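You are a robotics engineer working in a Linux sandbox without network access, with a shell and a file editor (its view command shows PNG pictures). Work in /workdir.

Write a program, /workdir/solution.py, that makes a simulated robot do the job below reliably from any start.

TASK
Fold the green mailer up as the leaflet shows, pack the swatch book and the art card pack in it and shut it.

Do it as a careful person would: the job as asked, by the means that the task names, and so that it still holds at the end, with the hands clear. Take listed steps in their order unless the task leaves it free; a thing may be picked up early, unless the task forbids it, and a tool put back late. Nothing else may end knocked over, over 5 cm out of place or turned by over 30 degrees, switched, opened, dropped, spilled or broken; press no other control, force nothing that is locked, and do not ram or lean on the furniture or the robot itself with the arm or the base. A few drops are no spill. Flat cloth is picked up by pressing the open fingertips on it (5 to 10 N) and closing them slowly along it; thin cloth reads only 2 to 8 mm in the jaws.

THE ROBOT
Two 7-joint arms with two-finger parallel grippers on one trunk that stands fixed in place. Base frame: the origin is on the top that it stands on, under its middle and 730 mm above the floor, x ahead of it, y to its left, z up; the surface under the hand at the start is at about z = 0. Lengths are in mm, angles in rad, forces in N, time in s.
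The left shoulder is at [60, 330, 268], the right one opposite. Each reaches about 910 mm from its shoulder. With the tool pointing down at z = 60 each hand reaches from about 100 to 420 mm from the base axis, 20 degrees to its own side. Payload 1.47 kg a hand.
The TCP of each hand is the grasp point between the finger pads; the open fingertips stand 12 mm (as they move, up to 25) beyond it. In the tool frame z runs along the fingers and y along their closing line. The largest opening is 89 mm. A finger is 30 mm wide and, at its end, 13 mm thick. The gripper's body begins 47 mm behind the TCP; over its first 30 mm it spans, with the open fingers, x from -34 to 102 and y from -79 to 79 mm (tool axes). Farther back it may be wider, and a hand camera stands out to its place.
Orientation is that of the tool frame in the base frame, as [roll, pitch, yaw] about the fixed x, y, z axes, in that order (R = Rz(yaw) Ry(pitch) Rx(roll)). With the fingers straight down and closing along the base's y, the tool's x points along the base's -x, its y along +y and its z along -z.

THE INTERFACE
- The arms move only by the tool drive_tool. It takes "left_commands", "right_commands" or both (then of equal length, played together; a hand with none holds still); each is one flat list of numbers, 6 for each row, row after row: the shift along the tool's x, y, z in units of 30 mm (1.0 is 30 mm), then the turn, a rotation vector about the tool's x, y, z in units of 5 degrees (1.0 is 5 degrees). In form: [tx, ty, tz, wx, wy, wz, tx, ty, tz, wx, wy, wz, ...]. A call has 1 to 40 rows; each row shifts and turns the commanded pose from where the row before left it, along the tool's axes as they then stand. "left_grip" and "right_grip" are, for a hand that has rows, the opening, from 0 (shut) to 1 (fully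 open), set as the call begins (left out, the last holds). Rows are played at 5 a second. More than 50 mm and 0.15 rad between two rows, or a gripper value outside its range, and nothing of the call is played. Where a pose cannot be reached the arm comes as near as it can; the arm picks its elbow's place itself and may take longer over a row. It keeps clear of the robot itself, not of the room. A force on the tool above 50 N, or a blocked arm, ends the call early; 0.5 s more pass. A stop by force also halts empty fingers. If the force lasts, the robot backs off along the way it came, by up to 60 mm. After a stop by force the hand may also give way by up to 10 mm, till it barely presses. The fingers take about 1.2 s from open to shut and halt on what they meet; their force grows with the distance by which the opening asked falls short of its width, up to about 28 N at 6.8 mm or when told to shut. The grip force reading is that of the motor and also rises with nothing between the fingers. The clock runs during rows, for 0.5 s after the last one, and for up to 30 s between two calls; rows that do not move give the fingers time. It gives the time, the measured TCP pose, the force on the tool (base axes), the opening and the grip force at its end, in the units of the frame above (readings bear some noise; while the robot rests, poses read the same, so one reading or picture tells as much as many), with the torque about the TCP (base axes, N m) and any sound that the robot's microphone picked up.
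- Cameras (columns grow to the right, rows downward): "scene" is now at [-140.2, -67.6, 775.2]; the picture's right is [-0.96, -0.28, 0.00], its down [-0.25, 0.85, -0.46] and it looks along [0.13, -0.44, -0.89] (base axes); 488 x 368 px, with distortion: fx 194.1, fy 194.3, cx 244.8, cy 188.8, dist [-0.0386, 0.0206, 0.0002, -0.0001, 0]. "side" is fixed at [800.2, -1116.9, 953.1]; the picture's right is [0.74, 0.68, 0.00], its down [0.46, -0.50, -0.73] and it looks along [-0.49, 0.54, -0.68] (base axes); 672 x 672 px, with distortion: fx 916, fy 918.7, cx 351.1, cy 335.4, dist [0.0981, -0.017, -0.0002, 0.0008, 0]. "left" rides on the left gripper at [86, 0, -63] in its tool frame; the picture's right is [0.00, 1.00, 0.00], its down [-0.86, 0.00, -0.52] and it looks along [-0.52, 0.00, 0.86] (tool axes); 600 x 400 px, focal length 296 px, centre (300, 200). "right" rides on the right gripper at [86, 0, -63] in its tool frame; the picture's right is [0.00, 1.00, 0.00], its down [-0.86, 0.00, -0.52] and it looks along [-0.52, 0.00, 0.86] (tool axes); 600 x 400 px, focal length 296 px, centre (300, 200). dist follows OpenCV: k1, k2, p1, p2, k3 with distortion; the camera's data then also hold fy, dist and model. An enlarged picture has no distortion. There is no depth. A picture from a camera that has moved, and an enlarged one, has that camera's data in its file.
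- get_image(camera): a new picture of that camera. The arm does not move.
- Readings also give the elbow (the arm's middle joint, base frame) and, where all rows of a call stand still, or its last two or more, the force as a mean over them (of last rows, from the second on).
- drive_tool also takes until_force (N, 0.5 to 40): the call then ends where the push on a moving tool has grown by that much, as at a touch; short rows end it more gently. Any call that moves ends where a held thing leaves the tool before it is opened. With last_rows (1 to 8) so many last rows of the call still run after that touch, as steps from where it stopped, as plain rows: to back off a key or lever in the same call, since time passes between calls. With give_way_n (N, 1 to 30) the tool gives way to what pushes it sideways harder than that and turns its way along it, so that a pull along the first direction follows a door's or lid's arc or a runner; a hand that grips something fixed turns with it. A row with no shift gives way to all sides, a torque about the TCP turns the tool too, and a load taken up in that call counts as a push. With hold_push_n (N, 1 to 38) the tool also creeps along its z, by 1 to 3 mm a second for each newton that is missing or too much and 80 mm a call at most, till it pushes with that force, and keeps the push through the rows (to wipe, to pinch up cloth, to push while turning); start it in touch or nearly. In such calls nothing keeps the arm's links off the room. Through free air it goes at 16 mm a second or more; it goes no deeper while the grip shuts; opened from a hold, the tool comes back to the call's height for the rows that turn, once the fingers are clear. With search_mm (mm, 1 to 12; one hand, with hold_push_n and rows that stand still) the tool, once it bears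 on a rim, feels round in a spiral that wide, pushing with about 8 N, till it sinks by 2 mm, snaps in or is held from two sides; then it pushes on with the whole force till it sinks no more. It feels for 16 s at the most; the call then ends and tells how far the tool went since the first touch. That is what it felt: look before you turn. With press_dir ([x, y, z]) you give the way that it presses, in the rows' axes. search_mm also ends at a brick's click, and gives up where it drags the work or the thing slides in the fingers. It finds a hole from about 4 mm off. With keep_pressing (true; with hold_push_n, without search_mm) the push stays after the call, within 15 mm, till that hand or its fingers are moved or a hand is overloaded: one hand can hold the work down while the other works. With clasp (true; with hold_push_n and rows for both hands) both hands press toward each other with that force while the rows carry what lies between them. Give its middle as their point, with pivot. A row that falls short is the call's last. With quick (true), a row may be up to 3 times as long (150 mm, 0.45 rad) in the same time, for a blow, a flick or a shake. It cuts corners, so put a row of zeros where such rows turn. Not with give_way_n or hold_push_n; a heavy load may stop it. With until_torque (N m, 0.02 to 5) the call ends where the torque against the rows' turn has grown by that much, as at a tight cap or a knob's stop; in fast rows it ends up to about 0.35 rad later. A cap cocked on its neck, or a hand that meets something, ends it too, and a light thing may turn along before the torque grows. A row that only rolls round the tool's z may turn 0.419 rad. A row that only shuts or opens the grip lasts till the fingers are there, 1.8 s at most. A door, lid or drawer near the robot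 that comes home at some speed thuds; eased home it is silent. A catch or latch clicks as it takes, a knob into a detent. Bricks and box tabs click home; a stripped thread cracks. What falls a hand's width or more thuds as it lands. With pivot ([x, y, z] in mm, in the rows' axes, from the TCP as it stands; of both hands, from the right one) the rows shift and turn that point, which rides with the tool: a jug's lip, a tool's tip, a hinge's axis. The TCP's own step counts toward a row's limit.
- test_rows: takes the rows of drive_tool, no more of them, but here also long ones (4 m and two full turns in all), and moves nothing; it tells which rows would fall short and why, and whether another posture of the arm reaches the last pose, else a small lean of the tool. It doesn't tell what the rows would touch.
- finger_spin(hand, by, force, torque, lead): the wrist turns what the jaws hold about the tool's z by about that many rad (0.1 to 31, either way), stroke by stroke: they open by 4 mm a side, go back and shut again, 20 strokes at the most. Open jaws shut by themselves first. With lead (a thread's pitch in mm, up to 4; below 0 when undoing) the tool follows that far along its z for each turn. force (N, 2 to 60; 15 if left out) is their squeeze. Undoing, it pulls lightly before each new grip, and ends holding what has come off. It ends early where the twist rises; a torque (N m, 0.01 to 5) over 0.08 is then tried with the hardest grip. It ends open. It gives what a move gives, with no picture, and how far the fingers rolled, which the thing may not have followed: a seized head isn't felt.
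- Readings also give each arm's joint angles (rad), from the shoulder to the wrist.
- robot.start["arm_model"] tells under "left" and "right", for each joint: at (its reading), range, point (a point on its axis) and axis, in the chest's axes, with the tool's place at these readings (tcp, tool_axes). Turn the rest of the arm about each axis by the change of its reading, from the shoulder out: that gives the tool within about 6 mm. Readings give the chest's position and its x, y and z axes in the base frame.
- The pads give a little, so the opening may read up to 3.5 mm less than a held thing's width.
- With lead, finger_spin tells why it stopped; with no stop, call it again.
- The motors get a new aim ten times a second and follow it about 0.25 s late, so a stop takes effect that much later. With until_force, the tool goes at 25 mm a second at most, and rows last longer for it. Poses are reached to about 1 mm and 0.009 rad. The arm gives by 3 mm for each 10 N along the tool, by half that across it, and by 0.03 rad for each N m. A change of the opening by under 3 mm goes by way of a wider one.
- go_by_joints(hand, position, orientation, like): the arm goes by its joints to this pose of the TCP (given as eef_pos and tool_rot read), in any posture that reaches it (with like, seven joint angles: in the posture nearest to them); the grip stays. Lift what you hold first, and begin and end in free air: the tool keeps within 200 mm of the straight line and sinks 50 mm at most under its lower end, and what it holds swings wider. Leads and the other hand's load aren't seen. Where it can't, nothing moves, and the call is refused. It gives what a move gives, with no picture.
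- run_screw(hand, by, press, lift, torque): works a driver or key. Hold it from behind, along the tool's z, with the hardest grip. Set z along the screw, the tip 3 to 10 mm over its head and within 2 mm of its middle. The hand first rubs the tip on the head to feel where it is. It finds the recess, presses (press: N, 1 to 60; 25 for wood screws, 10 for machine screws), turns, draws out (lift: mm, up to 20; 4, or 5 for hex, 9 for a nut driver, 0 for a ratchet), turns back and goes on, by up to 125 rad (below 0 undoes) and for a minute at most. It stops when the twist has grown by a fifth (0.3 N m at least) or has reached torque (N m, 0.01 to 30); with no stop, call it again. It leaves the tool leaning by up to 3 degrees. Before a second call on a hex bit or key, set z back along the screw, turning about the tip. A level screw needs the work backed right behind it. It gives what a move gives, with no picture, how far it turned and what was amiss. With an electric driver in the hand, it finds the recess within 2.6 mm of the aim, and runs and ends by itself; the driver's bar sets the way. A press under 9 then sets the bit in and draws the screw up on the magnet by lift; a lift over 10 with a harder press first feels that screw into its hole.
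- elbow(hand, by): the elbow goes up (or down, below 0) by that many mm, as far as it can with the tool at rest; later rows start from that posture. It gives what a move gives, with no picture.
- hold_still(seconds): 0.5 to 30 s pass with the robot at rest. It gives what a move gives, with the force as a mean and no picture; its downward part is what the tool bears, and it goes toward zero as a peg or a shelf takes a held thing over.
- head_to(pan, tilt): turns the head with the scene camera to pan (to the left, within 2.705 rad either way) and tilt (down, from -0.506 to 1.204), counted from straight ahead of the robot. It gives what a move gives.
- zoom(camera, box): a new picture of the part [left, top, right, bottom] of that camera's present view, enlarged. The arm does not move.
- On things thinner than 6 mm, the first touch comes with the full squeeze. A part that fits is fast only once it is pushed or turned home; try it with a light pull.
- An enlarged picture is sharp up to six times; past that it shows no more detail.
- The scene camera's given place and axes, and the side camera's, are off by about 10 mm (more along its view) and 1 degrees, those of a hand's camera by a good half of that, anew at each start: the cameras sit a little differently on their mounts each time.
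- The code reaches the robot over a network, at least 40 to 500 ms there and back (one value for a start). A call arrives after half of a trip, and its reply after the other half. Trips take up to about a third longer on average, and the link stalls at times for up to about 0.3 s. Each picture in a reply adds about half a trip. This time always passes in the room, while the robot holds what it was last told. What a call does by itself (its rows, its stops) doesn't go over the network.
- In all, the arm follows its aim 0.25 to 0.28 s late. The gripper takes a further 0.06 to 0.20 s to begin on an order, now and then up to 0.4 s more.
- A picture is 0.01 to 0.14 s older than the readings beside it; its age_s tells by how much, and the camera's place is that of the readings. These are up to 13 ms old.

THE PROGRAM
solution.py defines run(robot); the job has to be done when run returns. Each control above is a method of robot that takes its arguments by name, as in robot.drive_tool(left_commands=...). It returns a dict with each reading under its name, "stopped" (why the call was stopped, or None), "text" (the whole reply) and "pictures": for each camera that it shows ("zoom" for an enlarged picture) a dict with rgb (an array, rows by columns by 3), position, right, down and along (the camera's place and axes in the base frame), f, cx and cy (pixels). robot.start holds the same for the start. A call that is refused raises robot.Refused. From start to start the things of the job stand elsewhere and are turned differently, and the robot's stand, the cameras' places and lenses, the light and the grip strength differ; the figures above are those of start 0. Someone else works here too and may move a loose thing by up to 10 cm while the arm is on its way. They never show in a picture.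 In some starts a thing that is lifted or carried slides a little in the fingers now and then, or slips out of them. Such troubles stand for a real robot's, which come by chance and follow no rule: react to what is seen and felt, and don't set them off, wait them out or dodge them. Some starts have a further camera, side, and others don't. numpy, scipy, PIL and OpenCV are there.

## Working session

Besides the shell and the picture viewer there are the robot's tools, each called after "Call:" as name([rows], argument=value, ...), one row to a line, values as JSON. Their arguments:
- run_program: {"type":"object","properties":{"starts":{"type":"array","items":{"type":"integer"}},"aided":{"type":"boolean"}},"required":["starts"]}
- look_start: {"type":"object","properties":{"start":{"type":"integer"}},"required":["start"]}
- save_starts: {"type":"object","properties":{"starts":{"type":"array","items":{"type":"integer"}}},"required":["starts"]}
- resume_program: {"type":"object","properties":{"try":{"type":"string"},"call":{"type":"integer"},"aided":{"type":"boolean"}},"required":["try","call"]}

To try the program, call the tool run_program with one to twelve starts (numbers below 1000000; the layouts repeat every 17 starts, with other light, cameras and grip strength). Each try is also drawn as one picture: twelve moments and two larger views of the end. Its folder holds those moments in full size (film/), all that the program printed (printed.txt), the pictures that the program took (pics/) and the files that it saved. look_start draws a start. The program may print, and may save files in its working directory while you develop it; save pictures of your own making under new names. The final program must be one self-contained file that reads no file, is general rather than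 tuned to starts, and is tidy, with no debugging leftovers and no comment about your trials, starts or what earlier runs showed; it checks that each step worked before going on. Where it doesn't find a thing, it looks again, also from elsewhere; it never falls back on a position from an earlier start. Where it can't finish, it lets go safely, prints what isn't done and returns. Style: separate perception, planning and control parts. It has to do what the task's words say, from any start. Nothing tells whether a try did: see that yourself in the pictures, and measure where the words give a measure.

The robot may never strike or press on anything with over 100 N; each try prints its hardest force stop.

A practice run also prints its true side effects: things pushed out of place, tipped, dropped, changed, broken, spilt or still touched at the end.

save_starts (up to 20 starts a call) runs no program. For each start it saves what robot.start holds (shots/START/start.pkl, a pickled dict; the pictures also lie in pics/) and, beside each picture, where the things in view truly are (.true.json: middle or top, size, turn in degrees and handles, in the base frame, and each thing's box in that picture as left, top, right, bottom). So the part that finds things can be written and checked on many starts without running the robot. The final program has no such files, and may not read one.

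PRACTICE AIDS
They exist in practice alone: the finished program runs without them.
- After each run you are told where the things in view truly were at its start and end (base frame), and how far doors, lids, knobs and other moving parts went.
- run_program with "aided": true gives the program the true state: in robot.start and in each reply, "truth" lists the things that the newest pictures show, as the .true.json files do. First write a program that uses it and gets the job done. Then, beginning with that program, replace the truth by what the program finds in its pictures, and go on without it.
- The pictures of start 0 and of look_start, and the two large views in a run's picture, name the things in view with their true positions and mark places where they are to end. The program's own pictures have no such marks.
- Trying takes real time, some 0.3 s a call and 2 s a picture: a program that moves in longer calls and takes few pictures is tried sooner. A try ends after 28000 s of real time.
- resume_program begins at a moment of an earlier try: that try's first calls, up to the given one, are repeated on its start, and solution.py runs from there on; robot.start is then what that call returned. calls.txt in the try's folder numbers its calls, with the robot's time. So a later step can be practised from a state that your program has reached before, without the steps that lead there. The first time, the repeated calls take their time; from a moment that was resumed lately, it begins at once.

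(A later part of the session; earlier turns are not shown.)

View /workdir/runs/091_start120/film.png

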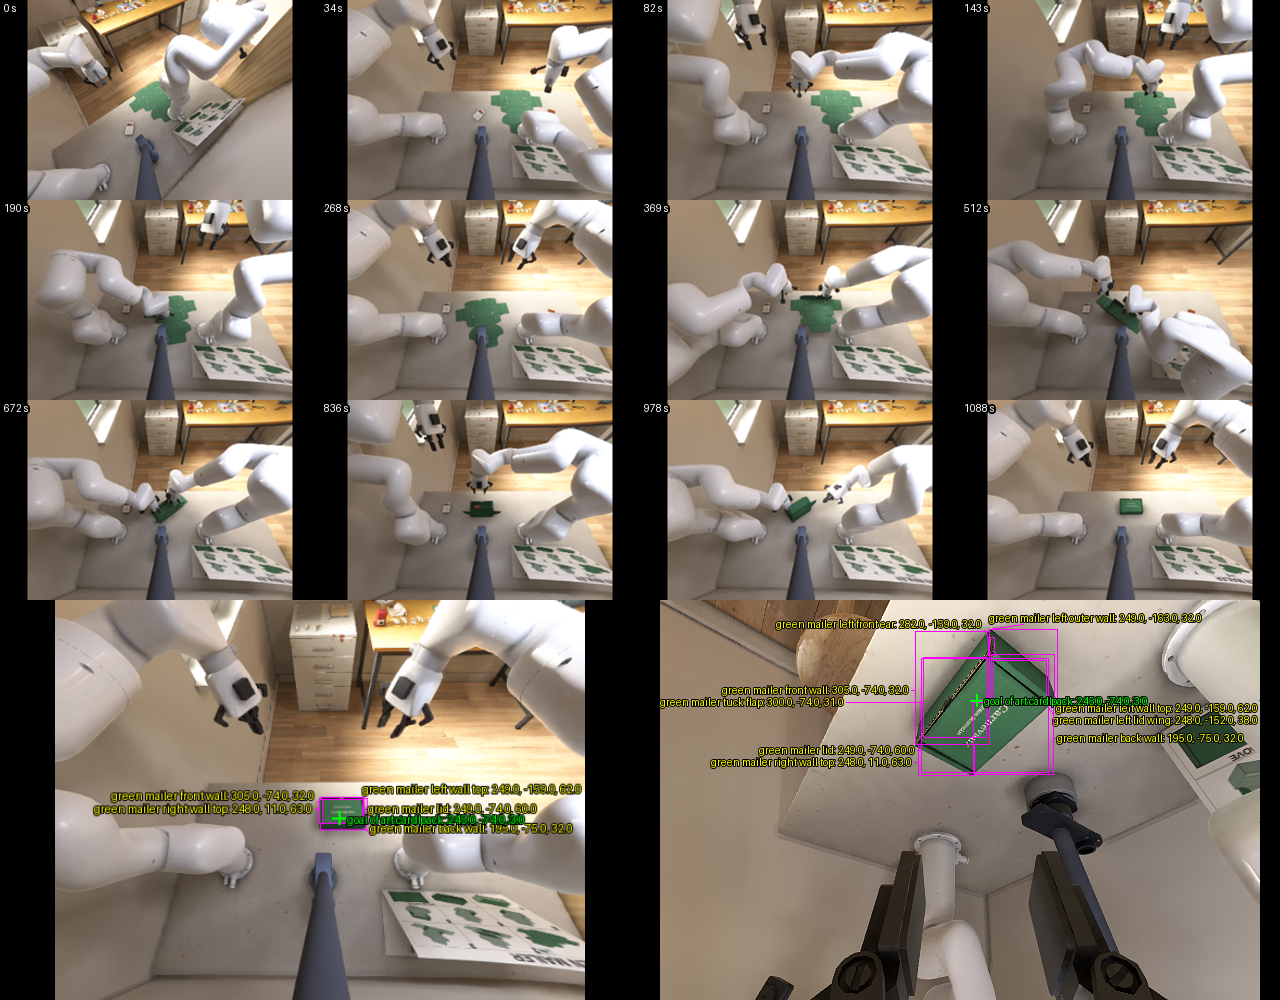

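```bash
cd /workdir; cat src/50_steps.py src/60_job.py
```

```text
# ======================================================================================
# Control: the steps of the job
# ======================================================================================

class Packer:
    """Each step starts from what is seen, ends with the free hands on their perches, and looks at its result."""

    def __init__(self, robot):
        self.body = Body(robot)
        self.sight = Sight(self.body)
        self.hands = Hands(self.body, self.sight)
        self.side, self.spoilt, self.packings, self.clicks_before = 1, [], 0, {}

    @property
    def mailer(self):
        return self.sight.mailer

    def lay(self, strokes, side):
        return laid_out(strokes, self.mailer.frame, side)

    def at(self, tool, side):
        return self.mailer.frame @ mirrored(tool, side)

    def perch_hands(self):
        for arm in sorted(ARM_NAME, key=lambda arm: arm * self.body.tool(arm)[1, 3]):
            if arm != self.hands.holder:
                self.hands.perch(arm)

    def review(self, folds=None, frame=None, drift=6):
        """Perches the free hands and looks, with these folds and this place expected."""
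        self.sight.expect(folds or {}, frame)
        self.perch_hands()
        self.sight.observe(drift)
        if self.hands.holder:
            self.hands.learn_hold(self.mailer.frame)

    def let_go(self):
        """Sets down what is carried, and takes both hands away from the work."""
        body, hands = self.body, self.hands
        for arm in sorted(ARM_NAME, key=lambda arm: arm == hands.holder):
            if ITEM_SIZE[1] - 6 < body.opening(arm) < ITEM_SIZE[1] + 4 and body.read(arm, "finger_force") > 5:
                with suppress(Trouble):
                    body.touch(arm, (20 - body.tool(arm)[2, 3]) * Z, 4)
            if body.tool(arm)[2, 3] < 260:
                hands.withdraw(arm)
        self.perch_hands()

    def recover(self, folds):
        """After trouble: frees both hands and looks at how things stand."""
        self.let_go()
        if self.mailer:
            self.review({fold: self.mailer.folds[fold] for fold in folds}, drift=40)
            self.search()

    def demand(self, fold, low, high=180):
        if not low <= self.mailer.folds[fold] <= high:
            raise Trouble(f"the {fold} panel stands at {self.mailer.folds[fold]:.0f} degrees")

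    # ---- making room -----------------------------------------------------------------

    def views_from(self, arm, tool, places=()):
        """Enlarged pictures of some places and a whole one, taken with the hand at a pose."""
        self.hands.enter(arm, [tool])
        whole = self.body.look(ARM_NAME[arm])
        views = [self.body.zoom(ARM_NAME[arm], np.array(place, float), 170) for place in places] + [whole]
        self.hands.perch(arm)
        return views

    def search(self):
        """Looks for what is missing: from the head and the perches first, then from elsewhere."""
        sight = self.sight
        if not sight.missing:
            return
        self.perch_hands()
        views = sight.table_views()
        sight.find_missing(views)
        first = 1 if self.mailer and self.mailer.centre[1] > 0 else -1
        for k, arm in product((0, 1), (first, -first)):
            if sight.missing:
                tool, place = lookouts(arm)[k]
                views = self.views_from(arm, tool, [place]) + (views if "mailer" in sight.missing else [])
                sight.find_missing(views)
        if sight.missing:
            raise Trouble(f"the {' and the '.join(sorted(sight.missing))} cannot be seen")

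    def make_room(self):
        self.side, moves = plan_parking(self.mailer, self.sight.items)
        for name, spot in moves:
            self.carry_item(name, [spot, spot @ flat_pose(0, 0, 180)], into_box=False)

    def centre_blank(self):
        for _ in range(25):
            if is_at_station(self.mailer):
                return
            arm, way, frame = self.hands.best_way(drag_options(self.mailer.frame, self.sight.item_points()))
            self.hands.approach(arm, way, 0)
            if self.hands.land(arm, way[1]):
                self.body.shift(arm, -2 * Z)
                self.body.shift(arm, (way[2] - way[1])[:3, 3], step=12)
            self.hands.lift_off(arm)
            self.review(frame=frame, drift=40)
        raise Trouble("the blank does not follow the fingers")

    def calibrate(self):
        views = self.sight.mailer_views() + [self.views_from(arm, crosswise_look(arm))[0] for arm in ARM_NAME]
        if not self.sight.calibrate(views, self.mailer):
            raise Trouble("the pictures of the blank do not agree")

    # ---- the long walls --------------------------------------------------------------

    def feel_front_edge(self, arm, level):
        """Slides a finger along the table to the flat front wall. Tells how far from where it was seen it is felt."""
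        inward = self.mailer.frame[:3, 1]
        for gap in (-3, -6, -9, -12):
            self.body.move(arm, moved(self.at(at_front_edge(gap), arm), level), 3)
            if -self.body.force(arm) @ inward > 4:
                return (self.body.tool(arm) - self.at(at_front_edge(0), arm))[:3, 3] @ inward * inward
        raise Trouble("the finger did not meet the edge of the front wall")

    def raise_front_wall(self):
        hands, body = self.hands, self.body
        self.centre_blank()
        side = arm = 1 if self.mailer.yaw > 90 else -1
        seat, spot = self.at(at_front_edge(7), side), self.at(BASE_PRESS, side)
        hands.enter(-arm, [moved(spot, 60 * Z), spot] + lifted_off(-arm, spot), 0)
        hands.approach(arm, [moved(seat, 70 * Z), seat] + whole_way(self.lay(front_lift(True), side)), 0)
        hands.land(arm, seat, 2, depth=2)
        level = (body.tool(arm)[2, 3] - seat[2, 3]) * Z
        hands.press(-arm, spot, 32)
        is_flat = self.mailer.folds["front"] < 10
        felt = self.feel_front_edge(arm, level) if is_flat else 0
        hands.play(arm, laid_out(front_lift(is_flat), moved(self.mailer.frame, level + felt), side))
        hands.lift_off(-arm)
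        self.review({"front": 76})
        self.demand("front", 62)

    def crease_back_wall(self):
        hands, side = self.hands, self.side
        if self.mailer.folds["back"] > 18:
            return
        if self.mailer.folds["front"] < 58:
            self.raise_front_wall()
        goal = station(*SWING_STATION, side)
        hands.take_wall(-side, self.mailer, SWING_GRIP, whole_way(laid_out(base_swing(SWING_GRIP), goal, side)))
        hands.carry(goal, 90)
        self.review({"front": 90}, goal)
        spot = self.at(BACK_PRESS, side)
        up, halfway, down = self.lay(base_swing(mirrored(hands.grip, side)), side)
        hands.enter(side, [moved(spot, 60 * Z), spot] + whole_way(self.lay(off_back_wall(), side)), 0)
        hands.press(side, spot, 20)
        hands.play(-side, [up, halfway])
        hands.play(side, self.lay(off_back_wall(), side))
        hands.play(-side, [down])
        hands.leave_wall()
        self.review({"front": 43, "back": 31}, hands.place @ flat_pose(0, 16, 0), drift=10)
        self.demand("back", 18)

    def stand_walls(self):
        hands, side = self.hands, self.side
        spot = self.at(FLAP_PRESS, side)
        hands.approach(-side, low_approach(-side, spot), 0)
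        self.body.move(-side, low_approach(-side, spot)[:3])
        hands.press(-side, spot, 28)
        if self.mailer.folds["back"] < 76:
            easy, hard, out = (self.lay(part, side) for part in back_push(self.mailer.folds))
            hands.enter(side, whole_way(easy + hard + out), 0)
            hands.play(side, easy)
            for tool in whole_way(hard):
                self.body.move(side, tool, 4)
                if self.body.force(side)[2] > 34:
                    break
            hands.play(side, out)
            self.sight.expect({"back": 85, "lid": 3, sided("back ear", side): 0, sided("back ear", -side): -18})
        strokes = self.lay(front_push(self.mailer.folds["front"]), side)
        hands.enter(side, whole_way(strokes), 0)
        hands.play(side, strokes)
        self.body.move(-side, low_approach(-side, spot)[2::-1])
        self.review({"front": 76}, drift=10)
        self.demand("back", 73)
        self.demand("front", 66)

    # ---- the sides -------------------------------------------------------------------

    def hold_at(self, place, side, wall=88):
        """Has the hand opposite to a side hold the mailer at a station."""
        hands, goal = self.hands, station(*place, side)
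        if hands.holder == side:
            self.put_down(MAIN_STATION, side)
        if hands.holder is None:
            rolling = station(*SIDE_STATION, side)
            ahead = [held(frame, angle, mirrored(HOLDING_GRIP, side)) for frame, angle in (
                (goal, wall), (goal, 80), (rolling, 88), (tipped(rolling, side, True), 88), (rolling, 88),
                (station(*MAIN_STATION, side), 88))]
            hands.take_wall(-side, self.mailer, HOLDING_GRIP, ahead)
        elif apart(hands.place, goal) < 6 and hands.wall == wall:
            return
        hands.carry(goal, wall)
        self.review({"front": wall}, goal)

    def put_down(self, place, side):
        goal = station(*place, side)
        self.hands.carry(goal, 87)
        self.hands.leave_wall()
        self.review({"front": 84}, goal)

    def is_locked(self, side):
        return self.mailer.folds[sided("outer", side)] > 75

    def fold_ears(self, side):
        hands, first = self.hands, not self.is_locked(-side)
        back_ear, front_ear = sided("back ear", side), sided("front ear", side)
        self.hold_at(EAR_STATION, side, 104 if first else 86)
        wall = 80 if first else 84
        back, front = self.lay(back_ear_push(23 if first else 0), side), self.lay(front_ear_push(wall), side)
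        hands.enter(side, whole_way(back + front), 0)
        hands.play(side, back)
        hands.carry(hands.place, wall)
        hands.play(side, front)
        hands.carry(hands.place, 88)
        self.review({"front": 88, back_ear: 89, front_ear: 89})
        self.demand(back_ear, 72)
        self.demand(front_ear, 72)

    def straighten_lid(self, side):
        if self.mailer.folds["lid"] > 3 and not self.is_locked(-side):
            self.hold_at(EAR_STATION, side)
            self.hands.work(side, self.lay(lid_straightening(self.mailer.folds), side))
            self.review({"back": 87, "lid": 0})

    def raise_flap(self, side):
        hands = self.hands
        self.straighten_lid(side)
        self.hold_at(SIDE_STATION, side)
        beside, under, lift = (self.lay(part, side) for part in flap_lift())
        place = hands.place
        hands.enter(side, whole_way(beside + under + lift), 0)
        hands.play(side, beside)
        hands.carry(tipped(place, side, not self.is_locked(-side)))
        hands.play(side, under)
        hands.carry(place)
        hands.play(side, lift)
        self.review({sided("outer", side): 40})
        self.demand(sided("outer", side), 22)

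    def roll_side(self, side):
        hands, clicks = self.hands, self.clicks_before.setdefault(side, self.body.clicks)
        self.straighten_lid(side)
        self.hold_at(SIDE_STATION, side)
        as_left = {sided(name, 1): self.mailer.folds[sided(name, side)] for name in SIDE_PANELS}
        strokes = self.lay(([] if self.is_locked(-side) else back_nudge()) + side_roll(as_left), side)
        rim = self.at(RIM_PRESS, side)
        hands.enter(side, whole_way(strokes) + [rim], strokes[0].opening)
        hands.play(side, strokes)
        hands.land(side, rim)
        hands.bear_down(side, 28, 5)
        self.body.move(side, moved(rim, 60 * Z))
        locked = self.body.clicks >= clicks + 2
        self.review({sided(name, side): a for name, a in zip(SIDE_PANELS, (90, 88, 92) if locked else (48, 33, 68))})
        self.demand(sided("outer", side), 78)
        if not locked:
            raise Trouble("the tabs did not click into their slots")
        self.sight.settle({sided(name, side): 90 for name in EARS + SIDE_PANELS})

    # ---- the things ------------------------------------------------------------------

    def pick_up(self, name, grasp, later):
        """Looks at the thing again on the way down, and closes the fingers on it."""
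        body, sight, arm = self.body, self.sight, grasp.arm
        self.spoilt.append(grasp)
        self.hands.enter(arm, low_approach(arm, grasp.pick(sight.items[name])) + later, grasp.opening)
        sight.look_at_item(name, arm)
        body.move(arm, low_approach(arm, grasp.pick(sight.items[name]))[1:3], opening=grasp.opening)
        sight.look_at_item(name, arm)
        if body.move(arm, low_approach(arm, grasp.pick(sight.items[name]))[2:], 5, until_force=8):
            raise Trouble(f"a finger met something beside the {name}")
        body.grip(arm, 0)
        if abs(body.opening(arm) - ITEM_SIZE[1]) > 6:
            raise Trouble(f"the fingers did not close on the {name}")

    def set_down(self, name, grasp, goal):
        """Lowers the held thing till it stands at its goal; if it meets something before, lifts it and looks again."""
        body, arm = self.body, grasp.arm
        height = body.aim[arm][2, 3]
        for _ in range(3):
            put = goal @ self.sight.look_at_held(name, arm, grasp.holding())
            body.move(arm, raised(put, height), 12, loaded=True)
            body.move(arm, moved(put, -4 * Z), 4, loaded=True, until_force=4)
            if body.tool(arm)[2, 3] < put[2, 3] + 9:
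                return put
            body.move(arm, raised(put, height), 12, loaded=True)
        raise Trouble(f"the {name} does not go down to its place")

    def carry_item(self, name, goals, into_box):
        body, sight = self.body, self.sight
        grasp, goal = plan_carrying(sight.items[name], goals, into_box, sight.obstacles(name),
                                    self.hands.quality, self.spoilt)
        arm, put = grasp.arm, goal @ grasp.holding()
        self.pick_up(name, grasp, carrying_way(grasp.pick(sight.items[name]), put, into_box)
                     + [put] + way_off(arm, put, into_box))
        self.spoilt.clear()
        if into_box:
            sight.confirm()
        sight.missing.add(name)
        body.move(arm, carrying_way(body.aim[arm], put, into_box), 20, loaded=True)
        put = self.set_down(name, grasp, goal)
        body.grip(arm, ITEM_SIZE[1] + (5 if into_box else 14))
        sight.items[name] = goal
        sight.missing.remove(name)
        body.move(arm, way_off(arm, put, into_box))
        if not into_box:
            sight.look_at_item(name, arm)
        self.hands.perch(arm)

    def pack(self, name):
        """Puts a thing in the box. If it comes to lie badly it is set anew, but only twice for that reason."""
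        sight = self.sight

        def will_do(frame):
            return lies_well(frame, not sight.packed) or self.packings > 2 and is_in_box(frame)

        if self.hands.holder:
            self.put_down(MAIN_STATION, self.side)
        if not will_do(inv(self.mailer.frame) @ sight.items[name]):
            self.packings += 1
            self.carry_item(name, [self.mailer.frame @ place_in_box(sight.packed)], into_box=True)
            self.review()
        in_box = sight.look_in_box(name)
        if not will_do(in_box):
            raise Trouble(f"the {name} lies badly in the box")
        sight.packed[name], self.packings = in_box, 0
        del sight.items[name]

    # ---- the lid ---------------------------------------------------------------------

    def fold_tuck(self, side):
        self.hold_at(LID_STATION, side, 87)
        self.hands.work(side, self.lay(tuck_roll(self.mailer.folds), side))
        self.review({"tuck": 63})
        self.demand("tuck", 50)

    def fold_wing(self, side):
        self.hold_at(LID_STATION, side, 87)
        self.hands.work(side, self.lay(wing_fold(self.mailer.folds), side))
        self.review({sided("wing", side): 91})
        self.demand(sided("wing", side), 84)

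    def is_tucked_in(self):
        folds = self.mailer.folds
        return folds["lid"] > 58 and folds["lid"] + folds["tuck"] > 152

    def shut_lid(self, side):
        if self.is_tucked_in():
            return
        if self.hands.holder:
            self.put_down(SHUT_STATION, side)
        swing = self.lay(lid_swing(self.mailer.folds), side)
        self.hands.approach(side, whole_way(swing + self.lay(lid_home(), side)), swing[0].opening)
        self.hands.play(side, swing)
        self.sight.follow({"back": 90, "lid": 61, "tuck": TUCKED}, 20)
        self.hands.play(side, self.lay(lid_home(), side))
        self.review({"back": 90, "lid": 82, "tuck": 90}, drift=15)
        if not self.is_tucked_in():
            raise Trouble("the tuck flap has not gone in behind the front wall")

    def press_lid(self, side):
        spot = self.at(LID_PRESS, side)
        self.hands.approach(side, [moved(spot, 60 * Z), spot] + lifted_off(side, spot), 0)
        self.body.move(side, moved(spot, 30 * Z))
        self.body.touch(side, -40 * Z, 5)
        self.hands.bear_down(side, 25, 10)
        self.body.call("hold_still", seconds=5)
        self.body.shift(side, 14 * Z, step=0.7)
        self.hands.lift_off(side, 60)
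        self.review({"lid": 88})
        self.demand("lid", 83)

    def steps(self):
        """What each step is for, how it is done, and which folds it may change."""
        yield "find the mailer and the things", self.search, []
        yield "put the things aside", self.make_room, []
        yield "bring the blank before the robot", self.centre_blank, []
        yield "check the cameras on the blank", self.calibrate, []
        yield "raise the front wall", self.raise_front_wall, ["front"]
        yield "crease the back wall", self.crease_back_wall, ["front", "back"]
        yield "stand the long walls up", self.stand_walls, ["front", "back"]
        side = self.side
        for each in (side, -side):
            ears, flap = ([sided(name, each) for name in names] for names in (EARS, SIDE_PANELS))
            yield f"fold the {ARM_NAME[each]} ears in", partial(self.fold_ears, each), ["front", "back", *ears]
            yield f"raise the {ARM_NAME[each]} side flap", partial(self.raise_flap, each), ["front", *flap]
            yield f"roll the {ARM_NAME[each]} side in", partial(self.roll_side, each), ["front", "back", *flap]
        for name in ITEMS:
            yield f"pack the {name}", partial(self.pack, name), []
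        yield "fold the tuck flap", partial(self.fold_tuck, side), ["lid", "tuck"]
        for each in (side, -side):
            yield f"fold the {ARM_NAME[each]} wing", partial(self.fold_wing, each), [sided("wing", each)]
        yield "shut the lid", partial(self.shut_lid, side), ["lid", "tuck"]
        yield "press the lid home", partial(self.press_lid, side), ["lid"]


# ======================================================================================
# The job
# ======================================================================================

TRIES = 6


def attempt(packer, name, action, folds):
    """Tries a step, and again after a fresh look at the folds that it may have changed. Tells whether it worked."""
    for tried in range(TRIES):
        try:
            if tried:
                packer.recover(folds)
            action()
            return True
        except Trouble as trouble:
            print(f"Trying to {name}: {trouble}.")
    return False


def do_job(packer):
    steps = packer.steps()
    for name, action, folds in steps:
        if not attempt(packer, name, action, folds):
            print("Not done:", "; ".join([name] + [step[0] for step in steps]) + ".")
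            return
    print("The mailer is folded, packed and shut.")


def run(robot):
    packer = Packer(robot)
    try:
        do_job(packer)
    finally:
        with suppress(Trouble):
            packer.let_go()
```

View /workdir/runs/091_start117/film.png

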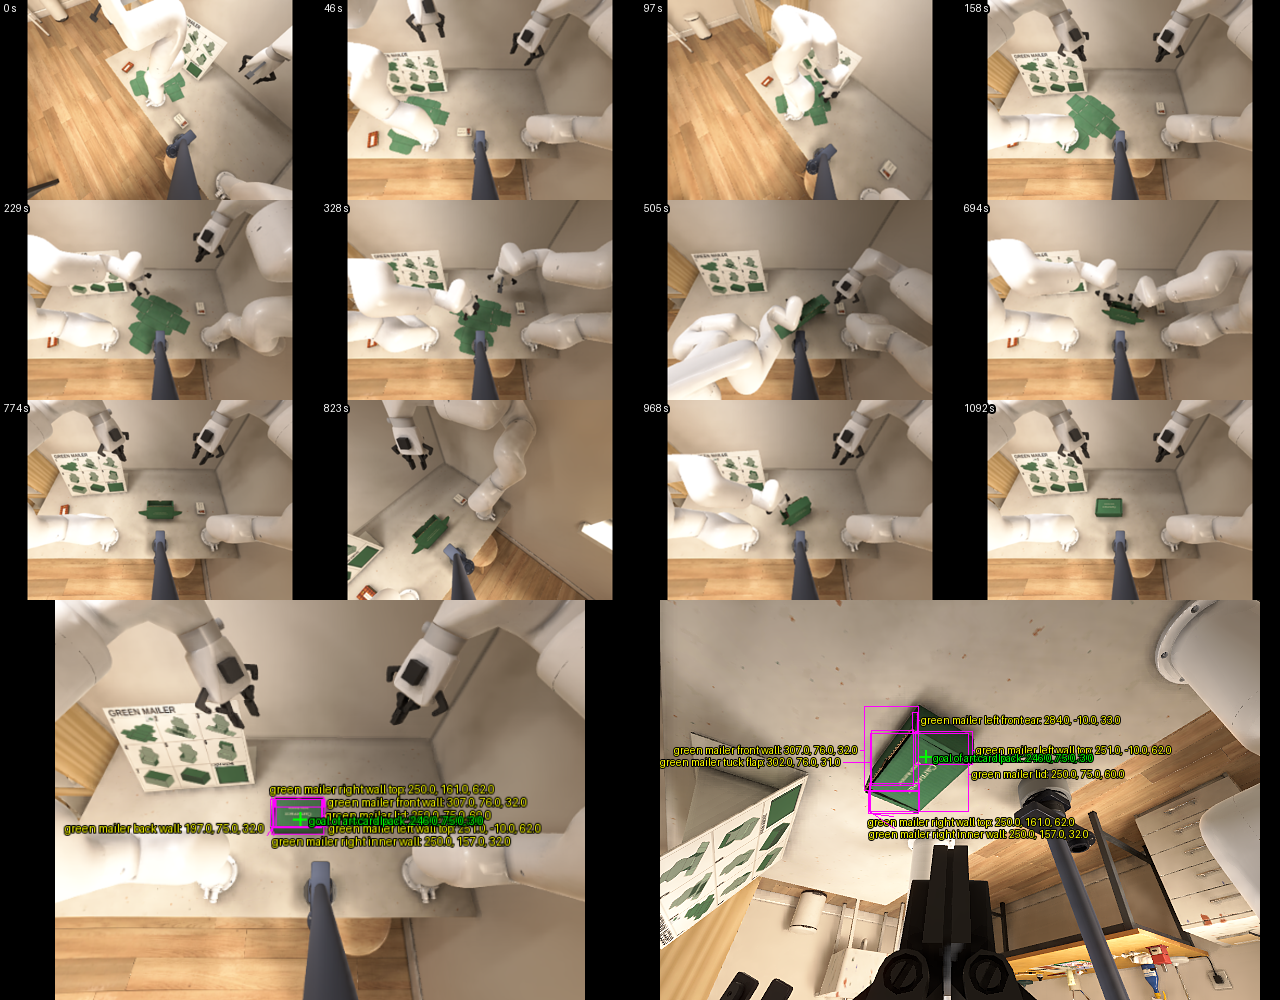

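```bash
cd /workdir; for d in runs/089_* runs/090_* runs/091_*; do cmp -s $d/solution.py solution.py || echo "DIFFERENT $d"; echo "== $d"; cat $d/printed.txt; done; echo; grep -nE "open\(|pickle|truth|imwrite|\.save\(|TODO|debug" solution.py; grep -nE "^(import|from) " solution.py; python3 -m py_compile solution.py && echo compiles
```

```text
== runs/089_start100
The mailer is folded, packed and shut.
== runs/089_start102
The mailer is folded, packed and shut.
== runs/089_start105
Trying to pack the swatch book: the swatch book has been moved.
Trying to pack the swatch book: the swatch book lies badly in the box.
The mailer is folded, packed and shut.
== runs/089_start108
Trying to raise the left side flap: the outer left panel stands at 0 degrees.
The mailer is folded, packed and shut.
== runs/090_start103
Trying to raise the front wall: stopped in row 2 (right hand): the force on the tool passed its limit at 50 N (the readings are from after the stop).
The mailer is folded, packed and shut.
== runs/090_start104
Trying to put the things aside: the art card pack has been moved.
The mailer is folded, packed and shut.
== runs/090_start106
Trying to pack the art card pack: the art card pack has been moved.
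The mailer is folded, packed and shut.
== runs/090_start107
Trying to put the things aside: the art card pack has been moved.
Trying to put the things aside: the art card pack has been moved.
The mailer is folded, packed and shut.
== runs/090_start109
Trying to pack the swatch book: the swatch book does not go down to its place.
The mailer is folded, packed and shut.
== runs/090_start110
Trying to raise the front wall: stopped in row 2 (right hand): the force on the tool passed its limit at 50 N (the readings are from after the stop).
The mailer is folded, packed and shut.
== runs/090_start111
The mailer is folded, packed and shut.
== runs/090_start112
The mailer is folded, packed and shut.
== runs/091_start113
The mailer is folded, packed and shut.
== runs/091_start114
The mailer is folded, packed and shut.
== runs/091_start115
The mailer is folded, packed and shut.
== runs/091_start116
Trying to pack the art card pack: the art card pack has been moved.
The mailer is folded, packed and shut.
== runs/091_start117
Trying to pack the swatch book: stopped in row 18 (left hand): the held thing left the tool.
Trying to pack the swatch book: stopped in row 21 (left hand): the held thing left the tool.
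The mailer is folded, packed and shut.
== runs/091_start118
The mailer is folded, packed and shut.
== runs/091_start119
The mailer is folded, packed and shut.
== runs/091_start120
The mailer is folded, packed and shut.

7:from contextlib import suppress
8:from dataclasses import dataclass, field, replace
9:from functools import partial
10:from itertools import product
12:import cv2
13:import numpy as np
14:from numpy.linalg import inv, norm
15:from scipy.linalg import block_diag
16:from scipy.spatial import ConvexHull
17:from scipy.spatial.transform import Rotation
compiles
```

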